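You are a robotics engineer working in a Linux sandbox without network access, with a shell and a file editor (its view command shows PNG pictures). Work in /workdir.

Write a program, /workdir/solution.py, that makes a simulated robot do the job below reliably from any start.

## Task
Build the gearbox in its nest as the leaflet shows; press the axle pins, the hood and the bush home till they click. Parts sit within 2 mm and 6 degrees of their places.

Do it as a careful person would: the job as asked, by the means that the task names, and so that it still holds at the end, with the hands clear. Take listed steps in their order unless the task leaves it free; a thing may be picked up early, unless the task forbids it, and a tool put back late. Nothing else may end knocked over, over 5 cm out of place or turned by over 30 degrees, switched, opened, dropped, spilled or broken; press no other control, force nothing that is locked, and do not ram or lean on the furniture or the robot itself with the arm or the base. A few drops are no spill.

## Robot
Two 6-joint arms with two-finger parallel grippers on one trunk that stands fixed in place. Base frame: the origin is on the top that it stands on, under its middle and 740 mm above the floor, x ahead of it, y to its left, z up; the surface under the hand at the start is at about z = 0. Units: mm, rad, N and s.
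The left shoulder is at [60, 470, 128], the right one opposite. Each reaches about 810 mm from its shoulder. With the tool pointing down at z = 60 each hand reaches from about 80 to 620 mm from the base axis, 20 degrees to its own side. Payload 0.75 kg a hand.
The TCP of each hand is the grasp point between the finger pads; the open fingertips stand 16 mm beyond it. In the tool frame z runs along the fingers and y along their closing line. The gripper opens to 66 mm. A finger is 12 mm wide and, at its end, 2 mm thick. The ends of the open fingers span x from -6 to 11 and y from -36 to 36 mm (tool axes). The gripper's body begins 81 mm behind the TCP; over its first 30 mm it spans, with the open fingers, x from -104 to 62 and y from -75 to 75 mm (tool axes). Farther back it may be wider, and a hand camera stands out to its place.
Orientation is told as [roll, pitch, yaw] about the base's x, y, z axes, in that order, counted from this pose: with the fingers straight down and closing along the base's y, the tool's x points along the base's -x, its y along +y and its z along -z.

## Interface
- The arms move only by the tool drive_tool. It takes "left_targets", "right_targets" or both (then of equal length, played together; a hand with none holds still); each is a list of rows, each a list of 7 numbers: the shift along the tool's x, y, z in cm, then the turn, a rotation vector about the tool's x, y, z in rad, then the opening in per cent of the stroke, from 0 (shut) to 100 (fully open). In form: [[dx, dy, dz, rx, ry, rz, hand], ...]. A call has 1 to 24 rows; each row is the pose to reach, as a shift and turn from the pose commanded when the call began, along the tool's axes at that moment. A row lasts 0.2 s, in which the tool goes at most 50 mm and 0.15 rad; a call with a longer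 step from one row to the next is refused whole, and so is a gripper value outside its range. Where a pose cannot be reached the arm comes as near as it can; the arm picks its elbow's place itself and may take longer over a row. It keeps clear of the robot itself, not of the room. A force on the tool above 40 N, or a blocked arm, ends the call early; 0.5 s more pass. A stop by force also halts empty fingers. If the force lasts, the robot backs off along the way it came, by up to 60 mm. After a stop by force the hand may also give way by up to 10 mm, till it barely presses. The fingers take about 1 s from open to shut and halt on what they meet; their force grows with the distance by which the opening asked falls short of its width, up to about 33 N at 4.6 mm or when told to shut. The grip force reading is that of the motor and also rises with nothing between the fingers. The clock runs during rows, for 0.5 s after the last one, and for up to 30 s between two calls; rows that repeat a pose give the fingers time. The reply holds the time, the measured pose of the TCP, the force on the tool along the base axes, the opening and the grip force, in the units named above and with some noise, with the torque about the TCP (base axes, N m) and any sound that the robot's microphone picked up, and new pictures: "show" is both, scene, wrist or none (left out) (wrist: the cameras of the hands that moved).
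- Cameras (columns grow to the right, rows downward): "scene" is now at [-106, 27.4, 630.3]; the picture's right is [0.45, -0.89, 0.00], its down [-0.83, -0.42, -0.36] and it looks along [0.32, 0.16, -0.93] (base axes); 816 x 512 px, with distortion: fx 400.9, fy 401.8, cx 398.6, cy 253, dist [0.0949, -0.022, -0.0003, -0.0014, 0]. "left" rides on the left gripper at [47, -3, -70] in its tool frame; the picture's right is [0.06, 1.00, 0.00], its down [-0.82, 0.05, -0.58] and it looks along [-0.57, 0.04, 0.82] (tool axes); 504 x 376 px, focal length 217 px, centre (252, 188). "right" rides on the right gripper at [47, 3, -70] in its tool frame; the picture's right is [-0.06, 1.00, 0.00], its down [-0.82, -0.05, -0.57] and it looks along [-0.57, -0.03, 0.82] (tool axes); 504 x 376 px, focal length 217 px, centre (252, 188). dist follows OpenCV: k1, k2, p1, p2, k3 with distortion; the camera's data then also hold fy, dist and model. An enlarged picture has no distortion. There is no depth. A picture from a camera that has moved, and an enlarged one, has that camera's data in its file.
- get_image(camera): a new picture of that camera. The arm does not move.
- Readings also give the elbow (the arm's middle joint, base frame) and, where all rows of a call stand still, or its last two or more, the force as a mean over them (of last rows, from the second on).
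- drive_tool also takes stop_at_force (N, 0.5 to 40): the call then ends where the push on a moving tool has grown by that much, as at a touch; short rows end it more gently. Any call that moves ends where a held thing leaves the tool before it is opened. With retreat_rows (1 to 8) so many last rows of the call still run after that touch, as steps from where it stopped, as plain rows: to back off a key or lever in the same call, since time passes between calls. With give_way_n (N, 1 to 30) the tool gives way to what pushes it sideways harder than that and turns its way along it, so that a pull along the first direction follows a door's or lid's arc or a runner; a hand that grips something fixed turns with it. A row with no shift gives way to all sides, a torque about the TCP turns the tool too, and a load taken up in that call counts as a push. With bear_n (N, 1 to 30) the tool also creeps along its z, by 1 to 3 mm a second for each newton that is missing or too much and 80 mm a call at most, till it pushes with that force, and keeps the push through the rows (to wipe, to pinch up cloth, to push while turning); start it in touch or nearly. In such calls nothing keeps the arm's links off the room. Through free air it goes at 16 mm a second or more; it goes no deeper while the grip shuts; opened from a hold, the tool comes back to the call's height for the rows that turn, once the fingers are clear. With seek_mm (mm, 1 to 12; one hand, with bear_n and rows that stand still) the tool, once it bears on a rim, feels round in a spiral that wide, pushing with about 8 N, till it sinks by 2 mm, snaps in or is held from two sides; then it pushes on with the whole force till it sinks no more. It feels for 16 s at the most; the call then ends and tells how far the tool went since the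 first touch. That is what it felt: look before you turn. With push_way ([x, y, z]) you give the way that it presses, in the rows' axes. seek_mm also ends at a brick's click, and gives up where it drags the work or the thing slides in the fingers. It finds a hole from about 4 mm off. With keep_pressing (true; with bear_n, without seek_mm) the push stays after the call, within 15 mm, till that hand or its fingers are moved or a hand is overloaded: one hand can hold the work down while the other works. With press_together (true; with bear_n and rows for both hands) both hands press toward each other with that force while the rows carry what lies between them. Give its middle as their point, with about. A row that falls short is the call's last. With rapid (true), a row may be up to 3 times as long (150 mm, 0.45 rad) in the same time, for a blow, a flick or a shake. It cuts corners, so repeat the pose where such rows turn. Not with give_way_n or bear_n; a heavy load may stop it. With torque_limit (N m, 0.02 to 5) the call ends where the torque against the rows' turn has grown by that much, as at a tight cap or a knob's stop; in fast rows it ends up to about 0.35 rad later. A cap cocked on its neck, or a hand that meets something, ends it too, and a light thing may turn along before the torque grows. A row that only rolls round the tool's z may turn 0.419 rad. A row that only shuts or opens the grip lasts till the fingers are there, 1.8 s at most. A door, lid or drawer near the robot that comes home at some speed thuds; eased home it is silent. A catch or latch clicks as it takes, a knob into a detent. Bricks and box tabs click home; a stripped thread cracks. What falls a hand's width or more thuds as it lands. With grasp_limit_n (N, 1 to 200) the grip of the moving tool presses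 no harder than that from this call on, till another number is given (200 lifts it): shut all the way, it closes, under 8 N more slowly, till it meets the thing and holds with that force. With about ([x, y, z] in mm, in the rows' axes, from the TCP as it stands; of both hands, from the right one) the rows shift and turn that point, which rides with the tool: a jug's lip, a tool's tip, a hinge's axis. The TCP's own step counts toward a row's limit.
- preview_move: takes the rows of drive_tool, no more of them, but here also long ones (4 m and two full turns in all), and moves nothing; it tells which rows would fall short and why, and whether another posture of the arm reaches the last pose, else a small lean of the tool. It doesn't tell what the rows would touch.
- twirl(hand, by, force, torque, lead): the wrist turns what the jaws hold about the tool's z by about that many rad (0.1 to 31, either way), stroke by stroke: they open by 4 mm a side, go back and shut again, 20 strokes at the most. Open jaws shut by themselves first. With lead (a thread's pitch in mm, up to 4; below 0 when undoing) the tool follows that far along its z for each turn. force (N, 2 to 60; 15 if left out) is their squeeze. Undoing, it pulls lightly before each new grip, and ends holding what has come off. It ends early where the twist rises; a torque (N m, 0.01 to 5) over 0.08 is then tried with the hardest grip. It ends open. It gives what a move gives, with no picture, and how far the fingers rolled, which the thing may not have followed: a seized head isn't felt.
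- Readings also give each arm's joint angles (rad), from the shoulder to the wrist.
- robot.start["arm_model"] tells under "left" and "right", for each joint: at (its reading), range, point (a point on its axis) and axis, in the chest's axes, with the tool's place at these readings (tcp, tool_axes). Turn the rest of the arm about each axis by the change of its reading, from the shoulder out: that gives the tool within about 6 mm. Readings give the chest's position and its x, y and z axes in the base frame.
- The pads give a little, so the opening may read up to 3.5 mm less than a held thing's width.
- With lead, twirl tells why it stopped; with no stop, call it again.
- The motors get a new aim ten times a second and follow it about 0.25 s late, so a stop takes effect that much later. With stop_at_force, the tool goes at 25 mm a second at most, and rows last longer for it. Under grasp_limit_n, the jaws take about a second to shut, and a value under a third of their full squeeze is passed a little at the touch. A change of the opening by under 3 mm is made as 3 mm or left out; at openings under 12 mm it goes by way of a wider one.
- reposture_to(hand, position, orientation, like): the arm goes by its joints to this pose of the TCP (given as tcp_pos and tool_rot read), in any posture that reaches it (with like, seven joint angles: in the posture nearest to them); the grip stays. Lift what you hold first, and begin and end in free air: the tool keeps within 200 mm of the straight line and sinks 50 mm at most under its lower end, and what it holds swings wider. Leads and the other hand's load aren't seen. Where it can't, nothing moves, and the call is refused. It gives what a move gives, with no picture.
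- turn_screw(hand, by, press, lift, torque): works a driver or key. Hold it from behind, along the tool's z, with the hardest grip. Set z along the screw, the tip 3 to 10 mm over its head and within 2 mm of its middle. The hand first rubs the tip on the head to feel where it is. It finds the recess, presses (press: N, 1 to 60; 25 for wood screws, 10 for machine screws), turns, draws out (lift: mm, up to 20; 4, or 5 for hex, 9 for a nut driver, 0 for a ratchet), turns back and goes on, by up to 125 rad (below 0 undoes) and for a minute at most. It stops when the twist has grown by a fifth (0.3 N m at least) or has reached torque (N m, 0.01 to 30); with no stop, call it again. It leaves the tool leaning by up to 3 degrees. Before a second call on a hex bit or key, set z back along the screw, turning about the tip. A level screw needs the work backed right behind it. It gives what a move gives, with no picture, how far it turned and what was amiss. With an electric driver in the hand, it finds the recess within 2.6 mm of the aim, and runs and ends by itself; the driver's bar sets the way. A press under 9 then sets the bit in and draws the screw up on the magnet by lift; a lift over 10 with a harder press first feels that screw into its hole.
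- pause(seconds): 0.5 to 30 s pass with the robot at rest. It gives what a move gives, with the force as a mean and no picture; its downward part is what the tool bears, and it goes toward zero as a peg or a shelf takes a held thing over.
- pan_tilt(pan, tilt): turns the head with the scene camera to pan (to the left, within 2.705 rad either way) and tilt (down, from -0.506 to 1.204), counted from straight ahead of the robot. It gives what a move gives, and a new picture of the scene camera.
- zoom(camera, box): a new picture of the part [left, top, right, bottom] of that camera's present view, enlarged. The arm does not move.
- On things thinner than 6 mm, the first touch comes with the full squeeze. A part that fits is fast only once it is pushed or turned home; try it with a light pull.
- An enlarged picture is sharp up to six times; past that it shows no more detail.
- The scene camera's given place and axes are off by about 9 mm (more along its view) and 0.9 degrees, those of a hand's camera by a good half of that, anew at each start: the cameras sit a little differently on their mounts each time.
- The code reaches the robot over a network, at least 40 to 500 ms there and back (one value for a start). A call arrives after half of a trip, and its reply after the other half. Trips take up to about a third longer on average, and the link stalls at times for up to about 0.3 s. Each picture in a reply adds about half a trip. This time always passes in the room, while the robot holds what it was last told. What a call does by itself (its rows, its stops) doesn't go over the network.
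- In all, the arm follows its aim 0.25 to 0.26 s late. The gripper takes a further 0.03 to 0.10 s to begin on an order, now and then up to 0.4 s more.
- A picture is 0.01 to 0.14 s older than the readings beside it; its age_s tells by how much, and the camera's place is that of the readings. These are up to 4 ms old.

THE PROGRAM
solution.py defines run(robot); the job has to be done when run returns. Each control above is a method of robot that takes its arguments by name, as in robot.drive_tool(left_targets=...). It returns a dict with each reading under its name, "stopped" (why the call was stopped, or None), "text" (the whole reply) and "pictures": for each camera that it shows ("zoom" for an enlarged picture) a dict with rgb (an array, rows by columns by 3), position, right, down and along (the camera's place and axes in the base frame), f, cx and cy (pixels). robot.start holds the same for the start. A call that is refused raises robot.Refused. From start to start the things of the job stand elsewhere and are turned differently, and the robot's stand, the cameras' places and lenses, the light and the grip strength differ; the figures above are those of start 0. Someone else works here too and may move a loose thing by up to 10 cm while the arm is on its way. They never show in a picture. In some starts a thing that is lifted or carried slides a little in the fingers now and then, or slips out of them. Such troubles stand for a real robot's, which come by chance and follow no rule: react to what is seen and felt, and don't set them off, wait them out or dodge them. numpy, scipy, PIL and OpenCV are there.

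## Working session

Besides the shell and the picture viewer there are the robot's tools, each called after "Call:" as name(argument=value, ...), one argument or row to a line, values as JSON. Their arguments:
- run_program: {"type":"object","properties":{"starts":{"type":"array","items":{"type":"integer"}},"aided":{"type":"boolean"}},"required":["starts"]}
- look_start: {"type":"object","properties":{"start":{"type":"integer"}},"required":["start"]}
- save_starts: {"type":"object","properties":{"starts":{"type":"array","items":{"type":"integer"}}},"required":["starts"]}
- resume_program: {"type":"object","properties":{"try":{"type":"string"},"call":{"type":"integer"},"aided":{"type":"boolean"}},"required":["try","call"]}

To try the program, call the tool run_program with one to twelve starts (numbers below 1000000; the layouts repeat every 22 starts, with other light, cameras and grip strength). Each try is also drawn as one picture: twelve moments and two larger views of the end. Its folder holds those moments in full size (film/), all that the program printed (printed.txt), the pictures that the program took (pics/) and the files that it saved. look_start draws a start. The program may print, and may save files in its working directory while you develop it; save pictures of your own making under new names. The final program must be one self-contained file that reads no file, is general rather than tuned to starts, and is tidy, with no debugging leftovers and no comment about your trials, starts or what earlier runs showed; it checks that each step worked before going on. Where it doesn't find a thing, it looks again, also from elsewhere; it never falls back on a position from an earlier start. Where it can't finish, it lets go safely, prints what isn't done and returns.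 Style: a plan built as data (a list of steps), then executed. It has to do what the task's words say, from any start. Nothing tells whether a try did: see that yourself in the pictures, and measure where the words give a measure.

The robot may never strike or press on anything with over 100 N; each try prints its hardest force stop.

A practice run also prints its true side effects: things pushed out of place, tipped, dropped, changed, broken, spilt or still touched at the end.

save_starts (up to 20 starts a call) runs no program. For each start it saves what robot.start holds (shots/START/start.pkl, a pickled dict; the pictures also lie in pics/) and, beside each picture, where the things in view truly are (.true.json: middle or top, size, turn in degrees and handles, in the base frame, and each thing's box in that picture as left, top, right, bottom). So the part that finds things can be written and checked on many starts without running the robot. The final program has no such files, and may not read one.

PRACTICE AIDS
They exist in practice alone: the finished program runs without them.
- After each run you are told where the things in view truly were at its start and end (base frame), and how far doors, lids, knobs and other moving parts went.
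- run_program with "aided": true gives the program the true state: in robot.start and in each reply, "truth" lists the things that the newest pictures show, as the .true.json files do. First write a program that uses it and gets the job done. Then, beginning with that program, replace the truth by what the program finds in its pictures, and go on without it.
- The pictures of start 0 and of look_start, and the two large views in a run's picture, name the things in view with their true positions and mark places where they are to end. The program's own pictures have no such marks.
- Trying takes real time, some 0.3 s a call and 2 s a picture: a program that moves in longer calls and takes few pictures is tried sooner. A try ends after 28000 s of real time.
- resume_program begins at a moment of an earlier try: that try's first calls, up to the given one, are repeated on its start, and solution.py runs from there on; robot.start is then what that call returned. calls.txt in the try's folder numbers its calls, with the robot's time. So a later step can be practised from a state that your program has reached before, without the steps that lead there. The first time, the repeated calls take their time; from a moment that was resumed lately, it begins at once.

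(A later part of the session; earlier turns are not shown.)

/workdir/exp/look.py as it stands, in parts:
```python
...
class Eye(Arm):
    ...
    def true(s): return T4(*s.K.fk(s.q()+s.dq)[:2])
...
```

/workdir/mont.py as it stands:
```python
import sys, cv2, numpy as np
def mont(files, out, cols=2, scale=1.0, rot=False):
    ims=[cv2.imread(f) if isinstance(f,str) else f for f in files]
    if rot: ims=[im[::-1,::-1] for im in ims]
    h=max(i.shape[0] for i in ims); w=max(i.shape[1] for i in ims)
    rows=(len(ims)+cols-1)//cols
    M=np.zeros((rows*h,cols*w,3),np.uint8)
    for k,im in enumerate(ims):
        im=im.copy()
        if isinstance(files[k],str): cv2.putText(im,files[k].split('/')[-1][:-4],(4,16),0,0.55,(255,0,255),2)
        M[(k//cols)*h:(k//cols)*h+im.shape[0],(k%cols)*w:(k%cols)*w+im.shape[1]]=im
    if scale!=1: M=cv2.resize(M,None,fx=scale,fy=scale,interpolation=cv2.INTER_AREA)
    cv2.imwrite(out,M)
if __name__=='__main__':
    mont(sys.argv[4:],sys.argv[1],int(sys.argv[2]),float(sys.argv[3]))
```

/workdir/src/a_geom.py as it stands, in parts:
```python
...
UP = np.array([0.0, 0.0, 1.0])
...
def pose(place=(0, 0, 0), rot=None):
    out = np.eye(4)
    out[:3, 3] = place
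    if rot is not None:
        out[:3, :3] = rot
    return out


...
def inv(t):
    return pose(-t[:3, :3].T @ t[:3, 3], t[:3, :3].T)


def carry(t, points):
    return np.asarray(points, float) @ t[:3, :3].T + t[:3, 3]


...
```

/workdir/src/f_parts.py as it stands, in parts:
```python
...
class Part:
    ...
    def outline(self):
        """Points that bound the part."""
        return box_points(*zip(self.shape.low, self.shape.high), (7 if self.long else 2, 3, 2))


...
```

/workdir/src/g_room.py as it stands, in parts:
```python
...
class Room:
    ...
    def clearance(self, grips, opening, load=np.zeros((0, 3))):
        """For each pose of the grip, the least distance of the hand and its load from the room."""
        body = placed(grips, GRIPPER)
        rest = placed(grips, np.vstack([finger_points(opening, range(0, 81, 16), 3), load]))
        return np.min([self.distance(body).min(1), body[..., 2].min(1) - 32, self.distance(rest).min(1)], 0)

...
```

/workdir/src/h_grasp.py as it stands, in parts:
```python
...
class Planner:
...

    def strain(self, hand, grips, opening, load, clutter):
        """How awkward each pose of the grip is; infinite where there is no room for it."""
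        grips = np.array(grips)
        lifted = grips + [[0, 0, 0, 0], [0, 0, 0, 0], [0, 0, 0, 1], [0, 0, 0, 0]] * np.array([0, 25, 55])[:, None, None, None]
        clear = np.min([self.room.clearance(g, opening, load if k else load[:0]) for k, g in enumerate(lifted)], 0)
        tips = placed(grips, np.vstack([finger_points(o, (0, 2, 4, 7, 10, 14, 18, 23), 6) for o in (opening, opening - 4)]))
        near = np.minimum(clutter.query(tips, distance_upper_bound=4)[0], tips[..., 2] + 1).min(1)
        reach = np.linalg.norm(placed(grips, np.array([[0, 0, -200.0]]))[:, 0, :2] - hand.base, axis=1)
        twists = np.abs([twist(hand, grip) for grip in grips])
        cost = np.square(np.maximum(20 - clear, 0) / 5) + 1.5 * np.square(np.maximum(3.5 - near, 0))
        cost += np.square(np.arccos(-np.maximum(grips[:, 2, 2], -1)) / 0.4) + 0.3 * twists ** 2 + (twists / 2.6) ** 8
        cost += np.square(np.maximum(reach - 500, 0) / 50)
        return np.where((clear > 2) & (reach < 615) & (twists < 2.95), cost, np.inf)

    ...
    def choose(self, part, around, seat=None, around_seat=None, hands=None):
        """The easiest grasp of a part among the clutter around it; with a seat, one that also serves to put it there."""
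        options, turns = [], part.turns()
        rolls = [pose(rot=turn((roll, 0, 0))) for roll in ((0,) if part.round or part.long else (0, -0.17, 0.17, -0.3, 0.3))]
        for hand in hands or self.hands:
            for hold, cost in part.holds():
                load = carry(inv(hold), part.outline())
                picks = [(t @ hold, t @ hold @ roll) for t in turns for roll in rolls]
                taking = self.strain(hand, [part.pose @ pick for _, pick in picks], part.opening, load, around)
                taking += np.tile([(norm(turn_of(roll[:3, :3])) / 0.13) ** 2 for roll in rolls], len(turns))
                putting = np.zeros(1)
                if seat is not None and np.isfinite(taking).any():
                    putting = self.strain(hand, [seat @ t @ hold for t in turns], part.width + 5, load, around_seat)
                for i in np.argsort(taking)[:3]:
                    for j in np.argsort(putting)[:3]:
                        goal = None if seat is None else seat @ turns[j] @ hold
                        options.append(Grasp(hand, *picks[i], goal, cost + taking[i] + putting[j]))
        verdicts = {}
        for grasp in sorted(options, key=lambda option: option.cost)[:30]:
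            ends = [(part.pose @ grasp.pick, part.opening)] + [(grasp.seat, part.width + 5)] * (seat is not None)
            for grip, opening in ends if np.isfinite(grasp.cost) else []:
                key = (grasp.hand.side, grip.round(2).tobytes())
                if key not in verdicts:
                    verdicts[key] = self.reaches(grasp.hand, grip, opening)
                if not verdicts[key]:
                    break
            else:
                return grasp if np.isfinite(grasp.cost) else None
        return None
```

```bash
cd /workdir && cat exp/e6.py exp/e13.py exp/det0.py dev.py; ls runs shots v | head -120; python3 -c "
import json
d=json.load(open('shots/0/pics/000_scene.true.json'))
for t in d['things']: print({k:v for k,v in t.items() if k!='box'})
print(d.keys())
"
```

```text
SH=dict(nest=nest_shape(),housing=housing_shape(),pin=pin_shape(),rack=rack_shape())
def spot(hand,name,guess,reach,span,tilt=0.02,yaws=(0,),dz=(0,),zoom=True):
    shape=SH[name]; view=hand.look(); views=[view]
    scale=view.f/norm(guess[:3,3]-view.frame[:3,3])
    prior=spread(20,20,8,tilt,tilt,0.1)
    if reach>3:
        slack=max(2,min(5,reach*scale/8)); st=slack/scale*0.6
        c=sweep(shape,[nudged(guess,np.r_[0,0,z,0,0,a]) for a in yaws for z in dz],lattice(np.eye(3)[:2],(reach,reach),(st,st)),view,slack,4)
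        fit=best_of(refine(shape,T,views,prior,max(2,2*slack/scale)) for T in c)
    else: fit=refine(shape,guess,views,prior,reach)
    if zoom:
        views.append(hand.look(carry(fit.pose,shape.middle),span))
        fit=refine(shape,fit.pose,views,prior,1.5)
    say('spot',name,fit.score,fit.count,gap(fit.pose,guess)*DEG); mark('spot',views,[(name,fit.pose)])
    return fit,views
def survey(hands,nest):
    guess=nest
    for hand in hands:
        s=1 if hand.side=='right' else -1
        for k,(x,y,z,a) in enumerate([(0,0,95,0),(10,-30,60,0),(40,-20,65,0.9),(-20,0,75,-0.5),(0,40,50,0.2)]):
            hand.line(downward(nest[:3,3]+[x,s*y,z],s*(np.pi/2+a)))
            fit,views=spot(hand,'nest',nest,35 if k==0 else 10,110,0.08 if k==0 else 0.03,np.arange(-2,3)*0.04 if k==0 else (0,),(-12,0,12) if k==0 else (0,))
            hand.sightings.append((views[-1].q,inv(views[-1].grip)@fit.pose))
            nest=calibrate(hands,guess); say(hand.side,hand.offsets*1e3,nest[:3,3],np.degrees(yaw_of(nest)))
        hand.line(downward((300,-s*300,200),s*0.6))
    for hand in hands:
        for q,seen in hand.sightings: say('res',gap(hand.chain.forward(q+hand.offsets)[0]@seen,nest)*DEG)
    return nest
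def run(robot):
  robot=Spy(robot)
  try:
    R,L=Hand(robot,'right'),Hand(robot,'left')
    L.line(downward((300,300,200),-0.6))
    nest=survey([R,L],flat_pose(128,15,0,np.pi/2))
    pickle.dump(dict(nest=nest,R=(R.offsets,R.mount,R.nominal,R.play),L=(L.offsets,L.mount,L.nominal,L.play)),open('cal.pkl','wb'))
    truth={t['name']:t for t in robot.start['truth']}
    t=truth['gear housing']; H=flat_pose(*t['centre'][:2],t['foot_top_z'][0],np.radians(t['yaw']))
    G=downward((0,0,2.5),0)
    R.line(raised(H@G,90)); R.line(raised(H@G,55))
    H=spot(R,'housing',H,15,90)[0].pose
    R.line(raised(H@G,20)); H=spot(R,'housing',H,3,80)[0].pose
    say(R.settle(raised(H@G,18),(1,2,.02,.02)),gap(raised(H@G,18),R.grip)*DEG)
    R.line(H@G,pace=8); say(gap(H@G,R.grip)*DEG); say(R.settle(H@G,(1.2,1,.02,.02)),gap(H@G,R.grip)*DEG)
    H=spot(R,'housing',H,2,80)[0].pose
    R.set_jaws(0); say('shut',R.opening,R.reply['right_finger_force'],gap(H@G,R.grip)*DEG)
    held=inv(R.grip)@H
    R.line(raised(R.grip,60),pace=15); say('up',R.opening)
    held2=inv(R.grip)@spot(R,'housing',R.grip@held,3,80,0.06)[0].pose; say('held',gap(held2,held)*DEG)
    held=held2
    seat=raised(nest,NEST_FLOOR)
    R.line(raised(seat@inv(held),55)); R.line(raised(seat@inv(held),12),pace=15)
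    for k in range(2):
        say(R.settle(raised(seat@inv(held),9),(0.6,1.5,.02,.01)),gap(raised(seat@inv(held),9),R.grip)*DEG)
        fit,views=spot(R,'housing',R.grip@held,3,80,0.06); held=inv(views[-1].grip)@fit.pose
        nf=refine(SH['nest'],nest,views,spread(2,2,1,.005,.005,.01),2,others=[(SH['housing'],fit.pose)]); mark('nest',views,[('nest',nf.pose),('housing',fit.pose)])
        say('nest',nf.score,gap(nf.pose,nest)*DEG); seat=raised(nf.pose,NEST_FLOOR)
    say(R.settle(raised(seat@inv(held),8),(0.6,1.5,.02,.01)))
    R.press(seat@inv(held),3); say('pressed',gap(R.grip@held,seat)*DEG,R.force)
    R.relax(); say('relaxed',gap(R.grip@held,seat)*DEG,R.force)
    R.set_jaws(66); R.line(raised(R.grip,45))
    H=spot(R,'housing',seat,3,80)[0].pose
    R.line(downward((300,-300,200),0.6))
  finally: save()
note=say
import re
def preview(hand,poses):
    back=inv(hand.chain.forward(hand.aim)[0]@inv(TCP_TO_TIP))
    tools=[back@p@inv(TCP_TO_TIP) for p in poses]
    return hand.robot.preview_move(**{hand.side+'_targets':[[float(v) for v in np.r_[t[:3,3]/10,turn_of(t[:3,:3]),hand.jaws]] for t in tools]})['text']
def pitched(T,a,r=0): return T@pose(rot=turn((r,0,0))@turn((0,a,0)))
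def run(robot):
  robot=Spy(robot); D=[]
  try:
    R,L=Hand(robot,'right'),Hand(robot,'left')
    L.line(downward((300,300,200),-0.6)); R.line(downward((300,-300,200),0.6))
    L.line(downward((250,100,80),-np.pi/2)); R.line(pitched(downward((250,-160,180),1.57),-0.9)); v=R.look(np.array([250,100,190.]),300); v.q=L.grip
    L.line(downward((250,100,80),0)); v=R.look(np.array([250,100,190.]),300); v.q=L.grip
    L.line(downward((300,300,200),-0.6)); R.line(downward((250,-250,100),1.0))
    rs=np.random.RandomState(1)
    for k in range(700):
        if k%175==0: R.set_jaws([66,30,10,45][k//175])
        yaw=rs.uniform(-1.2,3.8); p=rs.choice([0,0,.3,-.3,.6,-.6]); r=rs.choice([0,0,0,.25,-.25]); z=rs.choice([5,10,25,40,70])
        if k%2: a=rs.uniform(-1.8,0.6); c=np.zeros(2); far=215
        else: a=rs.uniform(0.5,2.4); c=np.array([60,-470.]); far=270
        d=np.array([np.cos(a),np.sin(a)])
        poses=[pitched(downward((*(c+d*(far-8*i)),z),yaw),p,r) for i in range(24)]
        try: t=preview(R,poses)
        except robot.Refused as e: t=str(e)
        D.append(dict(poses=poses,text=t,opening=R.opening,kind=k%2,par=(yaw,p,r,z,a)))
  finally: save(); pickle.dump(D,open('probe.pkl','wb'))
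from dev import *
NAMES={'gear housing':'housing','worm motor':'motor','motor driver board':'driver board','gearbox hood':'hood','output bush':'bush'}
def truth_poses(things):
    out={}
    for t in things:
        n=NAMES.get(t['name'],t['name']); T=flat_pose(*t['centre'][:2],t['foot_top_z'][0],np.radians(t['yaw']))
        if n=='motor': T=T@pose((-9,0,0))
        out[n]=(T,t['tilt'])
        if n=='gear parts board': out['rack']=(T@pose((-35,35,5)),0)
    return out
def table_colour(view):
    px=view.rgb[::4,::4].reshape(-1,3).astype(float)
    g=(px[:,1]>1.25*px[:,0])&(px[:,1]>1.1*px[:,2])&(px[:,1]>60)
    return np.median(px[g],0)
import sys, glob, pickle, json, os, time
sys.path.insert(0,'/workdir/exp')
for _f in sorted(glob.glob('/workdir/src/*.py')):
    exec(compile(open(_f).read(),_f,'exec'))
from mont import mont
from plot import plot
np.set_printoptions(suppress=True,precision=2,linewidth=170)
def load_pics(d):
    P=pickle.load(open(d+'/pics.pkl','rb'))
    for p in P:
        p['view']=View(dict(p['meta'],rgb=cv2.imread(d+'/'+p['file'])[:,:,::-1]))
    return P
def load_pic(f):
    m=json.load(open(f[:-4]+'.json')); return View(dict(m,rgb=cv2.imread(f)[:,:,::-1]))
def overlay(view,items,scale=1,gamma=1,crop=None,col=((0,0,255),(0,255,255),(255,0,255),(255,255,0)),pitch=3):
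    im=view.rgb[:,:,::-1]
    if gamma!=1: im=(255*(im/255.)**gamma).astype(np.uint8)
    im=cv2.resize(im,None,fx=scale,fy=scale,interpolation=cv2.INTER_CUBIC)
    for k,(sh,T) in enumerate(items):
        e,s=edge_points(sh,T,view,pitch/scale*2,[i for j,i in enumerate(items) if j!=k],most=3000)
        if len(e)==0: continue
        px=view.project(carry(T,sh.a[e]+s[:,None]*(sh.b[e]-sh.a[e])))[0]
        for p in (px+0.5)*scale-0.5: cv2.circle(im,(int(round(p[0]*16)),int(round(p[1]*16))),10,col[k%len(col)],-1,cv2.LINE_AA,4)
    if crop: im=im[int(crop[1]*scale):int(crop[3]*scale),int(crop[0]*scale):int(crop[2]*scale)]
    return im
def grid(view,crop,scale=4,gamma=1,step=20):
    im=view.rgb[crop[1]:crop[3],crop[0]:crop[2],::-1]
    if gamma!=1: im=(255*(im/255.)**gamma).astype(np.uint8)
    im=cv2.resize(im,None,fx=scale,fy=scale,interpolation=cv2.INTER_CUBIC)
    for u in range((crop[0]//step+1)*step,crop[2],step):
        x=int((u-crop[0]+.5)*scale); cv2.line(im,(x,0),(x,8),(0,0,255)); cv2.putText(im,str(u),(x-12,20),0,0.4,(0,0,255))
    for u in range((crop[1]//step+1)*step,crop[3],step):
        x=int((u-crop[1]+.5)*scale); cv2.line(im,(0,x),(8,x),(0,0,255)); cv2.putText(im,str(u),(10,x+4),0,0.4,(0,0,255))
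    return im
def bundle(build,par,free,obs,rounds=(3,2,1.2,0.8,0.8),verbose=True,others=lambda o:()):
    """obs: list of dict(views=[..], T=pose). Fits shape parameters and every pose."""
    par=dict(par)
    for sig in rounds:
        cache={}
        def get(kw):
            key=tuple(sorted(kw.items()))
            if key not in cache:
                sh=build(**par,**kw); ds=[]
                for k in free:
                    q=dict(par); q[k]+=1e-3; s2=build(**q,**kw); ds.append(((s2.a-sh.a)/1e-3,(s2.b-sh.b)/1e-3))
                cache[key]=sh,ds
            return cache[key]
        n=len(free); H=np.eye(n)*0.5; g=np.zeros(n); keep=[]; sc=[]
        for o in obs:
            Hp=spread(50,50,50,.3,.3,.3); gp=np.zeros(6)
            if 'prior' in o: Hp=o['prior'].copy(); gp=Hp@gap(o['T0'],o['T'])
            B=np.zeros((6,n)); tot=0;cnt=0
            for v in o['views']:
                sh,ds=get(getattr(v,'kw',{}))
                s=sig*(2 if v.f>600 and sig>1 else 1.3 if v.f>600 else 1)
                pr=Probe(sh,o['T'],v,max(4,3*s),others(o),pitch=3,most=1200)
                if not pr.count: continue
                w,m,J,b=pr.match(o['T'],s); w=w/s**2; tot+=b.sum();cnt+=pr.count
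                bp=J[:,:3]@o['T'][:3,:3]
                Js=np.array([((da[pr.edge]*(1-pr.share[:,None])+db[pr.edge]*pr.share[:,None])*bp).sum(1) for da,db in ds]).T.reshape(len(w),n)
                Hp+=J.T@(J*w[:,None]); gp+=J.T@(w*m); B+=J.T@(Js*w[:,None]); H+=Js.T@(Js*w[:,None]); g+=Js.T@(w*m)
            Hi=np.linalg.inv(Hp); H-=B.T@Hi@B; g-=B.T@Hi@gp; keep.append((Hi,gp,B)); sc.append(tot/max(cnt,1)); o['score']=sc[-1]
        d=np.linalg.solve(H,g) if n else np.zeros(0)
        for k,x in zip(free,d): par[k]+=x
        for o,(Hi,gp,B) in zip(obs,keep): o['T']=nudged(o['T'],Hi@(gp-B@d))
    if verbose: print('score',np.round(np.mean(sc),3),' '.join(f'{k}={par[k]:.2f}({s:.2f})' for k,s in zip(free,np.sqrt(np.diag(np.linalg.inv(H))))))
    return par

def tool_of(r,side): return pose(r[side+'_tcp_pos'],Rotation.from_euler('xyz',r[side+'_tool_rot']).as_matrix()@TOOL_DOWN)

def calib(P):
    """give every picture its calibrated frame (zoom pictures share the pose of the full picture's camera)"""
    for p in P:
        p['view'].frame=p['frame']
    return P
def tri(P,T,*obs):
    A=np.zeros((3,3));b=np.zeros(3)
    for i,u,v in obs:
        V=P[i]['view']; d=unit(V.rays(np.array([u,v],float))); M=np.eye(3)-np.outer(d,d); A+=M; b+=M@V.frame[:3,3]
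    x=np.linalg.solve(A,b)
    return carry(inv(T),x), [round(norm(P[i]['view'].project(x)[0]-[u,v]),1) for i,u,v in obs]
def lev(P,T,i,z,*uv):
    V=P[i]['view']; f=V.frame; V.frame=inv(T)@f; out=V.on_level(np.array(uv,float),z); V.frame=f; return out
runs:
002_start1
004_start3
005_start3
006_start3
007_start3
008_start3
009_start3
010_start3
011_start3
012_start3
013_start3
014_start3
015_start3
016_start3
017_start3
018_start3
019_start3
020_start22
020_start23
020_start24
020_start25
020_start26
020_start27
020_start28
020_start29
020_start30
020_start31
020_start32
020_start33
021_start44
021_start45
021_start46
021_start47
021_start48
021_start49
021_start50
021_start51
021_start52
021_start53
021_start54
022_start44
023_start44

shots:
0
1
10
11
12
13
14
15
16
17
18
19
2
20
21
3
4
5
6
7
8
9

v:
a.png
b.png
c.png
m0.png
m1.png
m2.png
{'name': 'gear housing', 'centre': [14.0, -171.0, 20.0], 'size': [132.0, 58.0, 29.0], 'yaw': 179.0, 'tilt': 0, 'foot_top_z': [5.0, 34.0]}
{'name': 'white gear', 'centre': [120.0, 200.0, 18.0], 'size': [26.0, 26.0, 10.0], 'yaw': 90.0, 'tilt': 0, 'foot_top_z': [13.0, 23.0]}
{'name': 'yellow gear', 'centre': [120.0, 260.0, 18.0], 'size': [28.0, 28.0, 10.0], 'yaw': 90.0, 'tilt': 0, 'foot_top_z': [13.0, 23.0]}
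{'name': 'red gear', 'centre': [120.0, 140.0, 18.0], 'size': [30.0, 30.0, 10.0], 'yaw': 90.0, 'tilt': 0, 'foot_top_z': [13.0, 23.0]}
{'name': 'output gear', 'centre': [188.0, 216.0, 10.0], 'size': [36.0, 36.0, 20.0], 'yaw': -162.0, 'tilt': 0, 'foot_top_z': [0.0, 20.0]}
{'name': 'worm motor', 'centre': [108.0, -213.0, 13.0], 'size': [44.0, 20.0, 15.0], 'yaw': -78.0, 'tilt': 0, 'foot_top_z': [5.0, 20.0]}
{'name': 'motor driver board', 'centre': [194.0, -18.0, 7.0], 'size': [30.0, 16.0, 13.0], 'yaw': 44.0, 'tilt': 0, 'foot_top_z': [0.0, 13.0]}
{'name': 'gearbox hood', 'centre': [-114.0, 224.0, 10.0], 'size': [132.0, 58.0, 20.0], 'yaw': 16.0, 'tilt': 0, 'foot_top_z': [0.0, 21.0]}
{'name': 'output bush', 'centre': [217.0, -83.0, 6.0], 'size': [25.0, 25.0, 11.0], 'yaw': -90.0, 'tilt': 0, 'foot_top_z': [0.0, 11.0]}
{'name': 'gear parts board', 'centre': [75.0, 200.0, 9.0], 'size': [180.0, 150.0, 17.0], 'yaw': 90.0, 'tilt': 0, 'foot_top_z': [0.0, 17.0]}
{'name': 'housing parts board', 'centre': [42.0, -239.0, 6.0], 'size': [190.0, 190.0, 12.0], 'yaw': 79.0, 'tilt': 0, 'foot_top_z': [0.0, 12.0]}
dict_keys(['time_s', 'things'])
```

View /workdir/start0/pics/000_scene.png

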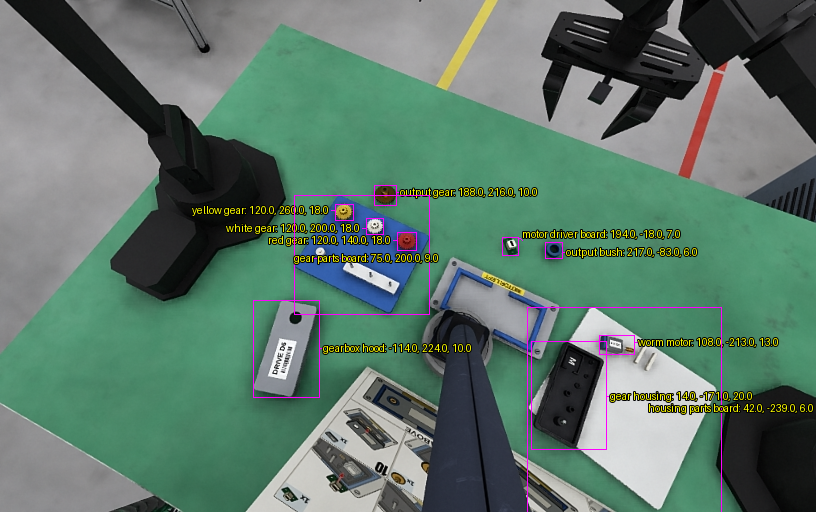

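```bash
cd /workdir && python3 - <<'E'
import re
s=open('src/h_grasp.py').read()
s=s.replace("def strain(self, hand, grips, opening, load, clutter):","def strain(self, hand, grips, opening, clutter):")
s=s.replace("""        lifted = grips + [[0, 0, 0, 0], [0, 0, 0, 0], [0, 0, 0, 1], [0, 0, 0, 0]] * np.array([0, 25, 55])[:, None, None, None]
        clear = np.min([self.room.clearance(g, opening, load if k else load[:0]) for k, g in enumerate(lifted)], 0)
""","""        clear = np.min([self.room.clearance(grips + pose(height * UP) - np.eye(4), opening) for height in (0, 25, 55)], 0)
""")
s=s.replace("                load = carry(inv(hold), part.outline())\n","")
s=s.replace("part.opening, load, around)","part.opening, around)").replace("part.width + 5, load, around_seat)","part.width + 5, around_seat)")
open('src/h_grasp.py','w').write(s)
E
time ./r exp/plan0.py 0 1 2 3 4 5 6 7 8 9 10
```

```text
0 3 housin r c20.9 p0 s-42 r0 tw88/3 ALT r c0.6 p0 s0 r0 tw80 | motor r c15.1 p-12 s0 r0 tw-158/4 ALT r c0.0 p0 s0 r0 tw22 | driver r c9.2 p0 s0 r0 tw-29/1 | hood l c5.4 p0 s-42 r0 tw-34/-2
1 3 motor r c16.9 p24 s0 r0 tw-38/10 ALT r c4.7 p24 s0 r0 tw-38 | driver r c15.6 p0 s0 r10 tw-94/7 ALT r c6.5 p0 s0 r10 tw-94 | hood NONE ALT l c0.0 p0 s0 r0 tw2
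2 2 housin r c6.2 p12 s0 r0 tw-83/2 | motor r c17.3 p24 s0 r0 tw-14/3 ALT r c0.0 p0 s0 r0 tw-14 | driver l c24.7 p-36 s0 r0 tw-47/-1 ALT r c0.5 p0 s0 r0 tw-44 | bush l c8.5 p-24 s0 r0 tw-24/-3
3 2 motor r c11.7 p-12 s0 r0 tw-71/10 | driver r c11.5 p12 s0 r0 tw-28/7
4 2 motor r c13.3 p12 s0 r0 tw-127/10 ALT l c0.0 p0 s0 r0 tw16 | driver r c9.3 p0 s0 r0 tw35/7
5 2 motor r c11.6 p-12 s0 r0 tw-61/11 | driver r c11.7 p12 s0 r0 tw8/8 | output r c9.8 p-12 s0 r0 tw-52/-7
6 2 housin r c7.4 p12 s0 r0 tw-128/2 | motor r c33.4 p24 s0 r17 tw-56/3 ALT r c16.7 p36 s0 r10 tw-58 | driver r c38.1 p24 s0 r17 tw167/1 ALT r c0.9 p-12 s0 r0 tw-6
7 3 housin r c21.3 p0 s-42 r0 tw-108/3 ALT r c0.6 p0 s0 r0 tw79 | motor NONE ALT r c2.1 p-24 s0 r0 tw-2 | driver r c9.4 p0 s0 r0 tw-59/1 | hood l c7.0 p0 s-42 r0 tw126/-2
8 3 housin r c20.3 p-36 s0 r0 tw102/8 ALT r c6.6 p12 s-42 r0 tw-65 | motor r c11.4 p-12 s0 r0 tw-35/10 | driver l c16.3 p-36 s0 r10 tw15/-6 ALT l c5.4 p-24 s0 r10 tw17 | hood NONE ALT l c0.0 p0 s0 r0 tw5
9 2 motor r c27.7 p24 s0 r10 tw-33/10 ALT r c15.5 p24 s0 r10 tw-33 | driver l c16.0 p-24 s0 r0 tw-104/-6 ALT l c3.3 p24 s0 r0 tw76
10 2 motor r c11.5 p-12 s0 r0 tw57/10 | driver r c22.3 p0 s0 r0 tw41/7 ALT r c13.2 p0 s0 r0 tw41
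real	0m27.538s
user	0m27.442s
sys	0m0.204s
```

```bash
cd /workdir && time ./r exp/plan0.py 11 12 13 14 15 16 17 18 19 20 21
```

```text
11 2 motor l c10.6 p-12 s0 r0 tw-60/-9 | driver r c11.1 p0 s0 r0 tw-70/7 | bush r c5.0 p12 s0 r0 tw-7/98
12 2 motor r c15.9 p-12 s0 r0 tw164/10 ALT r c0.0 p0 s0 r0 tw-16 | driver l c21.7 p0 s0 r0 tw57/-6 ALT l c12.5 p0 s0 r0 tw57 | output l c14.7 p0 s0 r0 tw32/5 ALT l c14.4 p24 s0 r0 tw62
13 2 housin NONE ALT r c0.0 p0 s0 r0 tw-7 | motor r c13.3 p-12 s0 r0 tw133/10 ALT r c0.2 p0 s0 r0 tw-47 | driver r c9.2 p0 s0 r0 tw-8/7
14 3 housin r c25.0 p0 s-42 r0 tw165/3 ALT r c0.0 p0 s0 r0 tw-17 | motor r c11.7 p-12 s0 r0 tw16/4 | driver r c9.7 p0 s0 r0 tw-80/1 | hood r c6.9 p-12 s-42 r0 tw121/3
15 2 motor r c12.5 p-12 s0 r0 tw-113/10 ALT r c0.4 p0 s0 r0 tw67 | driver r c9.9 p0 s0 r0 tw90/7
16 2 motor r c12.1 p-12 s0 r0 tw-95/10 ALT r c0.7 p0 s0 r0 tw85 | driver l c22.8 p0 s0 r0 tw66/-6 ALT l c13.6 p0 s0 r0 tw66
17 2 motor r c11.3 p-12 s0 r0 tw23/10 | driver r c9.8 p0 s0 r0 tw-83/7
18 2 motor l c10.3 p-12 s0 r0 tw23/-9 | driver r c18.0 p-36 s0 r0 tw-22/7 ALT r c5.9 p-36 s0 r0 tw-22
19 2 motor r c11.3 p-12 s0 r0 tw-30/10 | driver r c9.9 p0 s0 r0 tw87/7
20 2 motor r c11.4 p-12 s0 r0 tw-47/10 | driver r c9.7 p0 s0 r0 tw-74/7
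21 3 housin r c22.2 p0 s-42 r0 tw-132/3 ALT r c0.3 p0 s0 r0 tw55 | motor r c12.5 p-12 s0 r0 tw112/4 ALT r c0.4 p0 s0 r0 tw-68 | driver r c9.5 p0 s0 r0 tw69/1 | hood l c7.4 p0 s-42 r0 tw5/-2
real	0m25.641s
user	0m25.631s
sys	0m0.168s
```

```bash
cd /workdir && cat exp/det1.py exp/e12.py; ls runs/021_start44 runs/019_start3 | head -60; cat mont.py; sed -n 1,60p runs/019_start3/out.txt | cut -c1-170
```

```text
from det0 import *
parts=make_parts(); SH={n:(p.shape,p.symmetry) for n,p in parts.items() if not n.startswith('pin')}; SH['rack']=(rack_shape(),2)
def cases(starts=range(44,55)):
    for s in starts:
        d=glob.glob(f'runs/*_start{s}')[0]
        P=pickle.load(open(d+'/pics.pkl','rb')); TP=truth_poses(json.load(open(d+'/truth.json')).values())
        for p in P:
            if p['q'] is not None and isinstance(p['q'],tuple) and p['q'][0]=='top':
                v=View(dict(p['meta'],rgb=cv2.imread(d+'/'+p['file'])[:,:,::-1])); v.gain=p['q'][2]
                yield f"{s}{'+' if p['q'][1]>0 else '-'}",v,TP
if __name__=='__main__':
  res={}; t0=time.time()
  for tag,v,TP in cases():
    for n,(sh,sym) in SH.items():
        if n not in TP: continue
        T=TP[n][0]
        if not v.inside(v.project(carry(T,sh.middle))[0],15): continue
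        step=max(2.,sh.radius/12)
        z=13 if n in('white gear','red gear','yellow gear') else 3
        places=lattice(np.eye(3)[:2],(330,420),(step,step))+[80,0,z]
        places=places[((places[:,0]>-55)|(places[:,1]>140))&(places[:,0]<380)]
        f=search(sh,sym,v,places,step,6)
        r=[k for k,x in enumerate(f) if norm(gap(x.pose,T)[:2])<(38 if sh.radius>30 else 30)]
        rank=r[0] if r else 9
        others=[x.score for k,x in enumerate(f) if k not in r]
        res.setdefault(n,[]).append((tag,rank,f[rank].score if r else 0,max(others,default=0),np.degrees(wrap((yaw_of(f[rank].pose)-yaw_of(T))*sym)/sym) if r and sym in(1,2) else 0))
  print(time.time()-t0)
  for n,r in res.items():
    a=np.array([x[1:] for x in r]); print(n,len(r),'true',np.percentile(a[:,1],[0,10,50]),'false',np.percentile(a[:,2],[50,90,100]),[(x[0],x[1]) for x in r if x[1]],'yaw',[(x[0],round(x[4])) for x in r if abs(x[4])>20])
note=say
def preview(hand,poses):
    back=inv(hand.chain.forward(hand.aim)[0]@inv(TCP_TO_TIP))
    tools=[back@p@inv(TCP_TO_TIP) for p in poses]
    return hand.robot.preview_move(**{hand.side+'_targets':[[float(v) for v in np.r_[t[:3,3]/10,turn_of(t[:3,:3]),hand.jaws]] for t in tools]})['text']
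def pitched(T,a): return T@pose(rot=turn((0,a,0)))
def run(robot):
  robot=Spy(robot)
  try:
    R,L=Hand(robot,'right'),Hand(robot,'left')
    L.line(downward((300,300,200),-0.6)); R.line(downward((300,-300,200),0.6))
    R.line(pitched(downward((40,-220,120),1.7),-0.9)); R.look()
    R.line(pitched(downward((200,-160,160),2.2),-0.7)); R.look()
    L.line(downward((250,100,100),-np.pi/2)); R.line(pitched(downward((250,-120,170),1.57),-0.9)); R.look()
    L.line(downward((250,100,100),0)); R.look()
    L.line(pitched(downward((200,120,160),-1.57),-0.7)); R.line(downward((300,-300,200),0.6)); L.line(pitched(downward((120,-0,160),-1.57),-0.7));L.look()
    L.line(downward((300,300,200),-0.6))
    for yaw in(90,45,0,-45,135,180,225):
        say('front',yaw,preview(R,[downward((x,0,10),np.radians(yaw)) for x in range(200,0,-10)]))
    for yaw in(90,45,0,-45,135,180,225):
        say('side',yaw,preview(R,[downward((-10,y,5),np.radians(yaw)) for y in range(-220,-20,10)]))
    for yaw in(90,45,0,-45,135,180,225):
        say('base',yaw,preview(R,[downward((60,y,5),np.radians(yaw)) for y in range(-220,-420,-10)]))
  finally: save()
runs/019_start3:
calls.txt
film
film.png
fits.pkl
log.pkl
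out.txt
p000.png
p001.png
p002.png
p003.png
p004.png
p005.png
p006.png
p007.png
p008.png
p009.png
p010.png
p011.png
p012.png
p013.png
p014.png
p015.png
p016.png
p017.png
p018.png
p019.png
p020.png
p021.png
p022.png
p023.png
p024.png
p025.png
p026.png
p027.png
p028.png
p029.png
p030.png
p031.png
p032.png
p033.png
p034.png
p035.png
p036.png
p037.png
p038.png
p039.png
p040.png
p041.png
p042.png
p043.png
p044.png
p045.png
p046.png
p047.png
p048.png
p049.png
p050.png
p051.png
p052.png
import sys, cv2, numpy as np
def mont(files, out, cols=2, scale=1.0, rot=False):
    ims=[cv2.imread(f) if isinstance(f,str) else f for f in files]
    if rot: ims=[im[::-1,::-1] for im in ims]
    h=max(i.shape[0] for i in ims); w=max(i.shape[1] for i in ims)
    rows=(len(ims)+cols-1)//cols
    M=np.zeros((rows*h,cols*w,3),np.uint8)
    for k,im in enumerate(ims):
        im=im.copy()
        if isinstance(files[k],str): cv2.putText(im,files[k].split('/')[-1][:-4],(4,16),0,0.55,(255,0,255),2)
        M[(k//cols)*h:(k//cols)*h+im.shape[0],(k%cols)*w:(k%cols)*w+im.shape[1]]=im
    if scale!=1: M=cv2.resize(M,None,fx=scale,fy=scale,interpolation=cv2.INTER_AREA)
    cv2.imwrite(out,M)
if __name__=='__main__':
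    mont(sys.argv[4:],sys.argv[1],int(sys.argv[2]),float(sys.argv[3]))
PICK pin 1 left 0
  spot rack 0.91 360 [-0.88  2.83  0.79  0.44 -0.02  0.65] pic 3
      settle [-0.07  0.37 -0.27 -0.19  0.14 -0.54]
      settle [-0.14  1.2   0.78 -0.09 -0.01 -0.17]
      settle [ 0.1   0.36 -3.82  0.41 -0.07 -0.21]
      settle [-0.24  1.26 -0.2  -0.22 -0.11 -0.09]
      settle [-0.37  0.8  -0.62 -0.28 -0.11 -0.1 ]
  shut 2.8 32.8 [-0.45  1.28 -1.07 -0.24 -0.22 -0.05]
  up 2.8
PLACE pin 1 left 13
  held 0.67 85 [ 0.28  0.01  0.06  0.45  0.44 -0.  ] pic 5
  asm 0.51 859 [-0.25 -0.74 -0.61  0.04 -0.35  0.23]
      settle [ 1.41 -2.52 -3.97 -0.59 -0.79  0.55]
      settle [ 0.53 -0.19 -0.39 -0.37 -0.51 -0.18]
  held 0.69 84 [-0.01  0.02  0.11 -0.12  0.14 -0.  ] pic 7
  asm 0.51 878 [-0.36 -0.67 -0.56  0.12 -0.29  0.17]
      settle [-0.6   0.35  0.15 -0.46 -0.3  -0.24]
      settle [ 0.32  0.81 -0.   -0.23 -0.33 -4.66]
      settle [-0.11  0.27 -0.17 -0.44 -0.21 -0.09]
  sunk [ 0.12 -0.5   4.54  0.73  0.35  0.07] entry 4.05 [-1.3  5.6  9. ]
  wiggled [ 0.04 -1.27  4.64  0.65  0.28  0.24] [-0.6  5.1  8.8]
  wiggled [ 0.26 -1.3   4.51  0.84  0.46  0.21] [-1.4 10.9  6.3]
  lifted [ 0.74 -3.4   9.66  0.06  0.38  0.08]
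      settle [-0.57  2.12 -2.11 -0.06 -0.38 -0.08]
      settle [ 0.29  0.15 -1.82 -0.6  -0.44 -1.35]
      settle [ 0.22  0.2   1.25 -0.94 -0.53  0.68]
  held 0.71 86 [ 0.92 -0.   -0.01  0.07  2.88 -0.  ] pic 10
  asm 0.51 870 [-0.33 -0.58 -0.38  0.09 -0.12  0.05]
      settle [-0.49  0.13  1.64 -3.83 -0.4   0.54]
      settle [ 0.46 -0.24  4.18 -1.03 -0.15 -2.86]
      settle [ 0.6   0.43  1.51 -0.53  0.01  1.06]
      settle [ 0.88 -0.23 -2.43 -0.04 -0.06 -0.93]
      settle [-0.72 -0.6  -1.82 -0.16 -0.02  0.56]
      settle [ 0.58 -1.01 -1.25 -0.37 -0.11 -0.03]
      settle [ 0.49  1.46  0.09 -0.    0.16  2.7 ]
  sunk [-0.61 -1.96  4.26  0.24 -0.03 -2.73] entry 4.05 [-0.6  7.5  7.8]
  wiggled [-0.18 -2.95  4.06  0.13 -0.14 -2.85] [-2.8 10.7  8.5]
  wiggled [-0.49 -3.88  3.76  0.1  -0.15 -2.61] [ 0.6 -3.3 10.6]
  lifted [-0.19 -5.18  8.76 -0.51 -0.22 -2.72]
      settle [ 0.33  4.1  -1.21  0.51  0.22  2.72]
      settle [-0.7   1.24 -0.4  -0.11 -0.03  0.68]
      settle [ 0.29  0.2  -0.24 -0.38 -0.11  0.09]
  held 0.74 86 [ 1.32  0.04 -0.21  0.26  5.06  0.  ] pic 13
  asm 0.57 879 [ 0.16 -0.27  0.06 -0.    0.45  0.01]
      settle [ 0.15 -0.36  0.39 -5.49  0.22  0.13]
      settle [ 0.97 -1.17  3.24 -1.26  0.72  0.2 ]
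      settle [ 0.96  0.25  2.59 -0.84  0.42 -2.3 ]
      settle [ 0.23  0.28  0.45 -0.61  0.28 -2.97]
  sunk [-0.53  0.76  0.82  1.46 -0.22  3.04] entry 4.05 [-1.   9.3  2.6]
  down [-0.32 -0.64  1.08 -0.02 -0.27  0.19] [  2.1 -12.1  -0.8] 0
  wiggled [-0.23  0.91  1.16 -0.25  0.03  0.31] [ 0.9 -6.6 -3.1]
  wiggled [-0.28  1.21  1.57 -0.23  0.26  0.22] [ 0.3 -2.  -3.1]
   ! 55 drive_tool None snap []
  press 6 [-0.49  1.63 -0.73 -0.22  0.29  0.12] [-0.7 -7.7 13.5] 1
  spot pin 1 0.75 77 [ 0.29  1.67  1.14  2.16 -0.18 -1.26] pic 16
== checkpoint pin1 call 61 clock 94.6 179.6
PICK pin 2 left 61
  spot rack 0.91 357 [ 1.57 -3.31 -0.24 -0.28 -0.1   1.27] pic 18
      settle [-0.39 -1.6  -1.83 -0.22 -0.04 -0.34]
      settle [-0.34 -1.02 -0.26 -0.42 -0.08  0.07]
```

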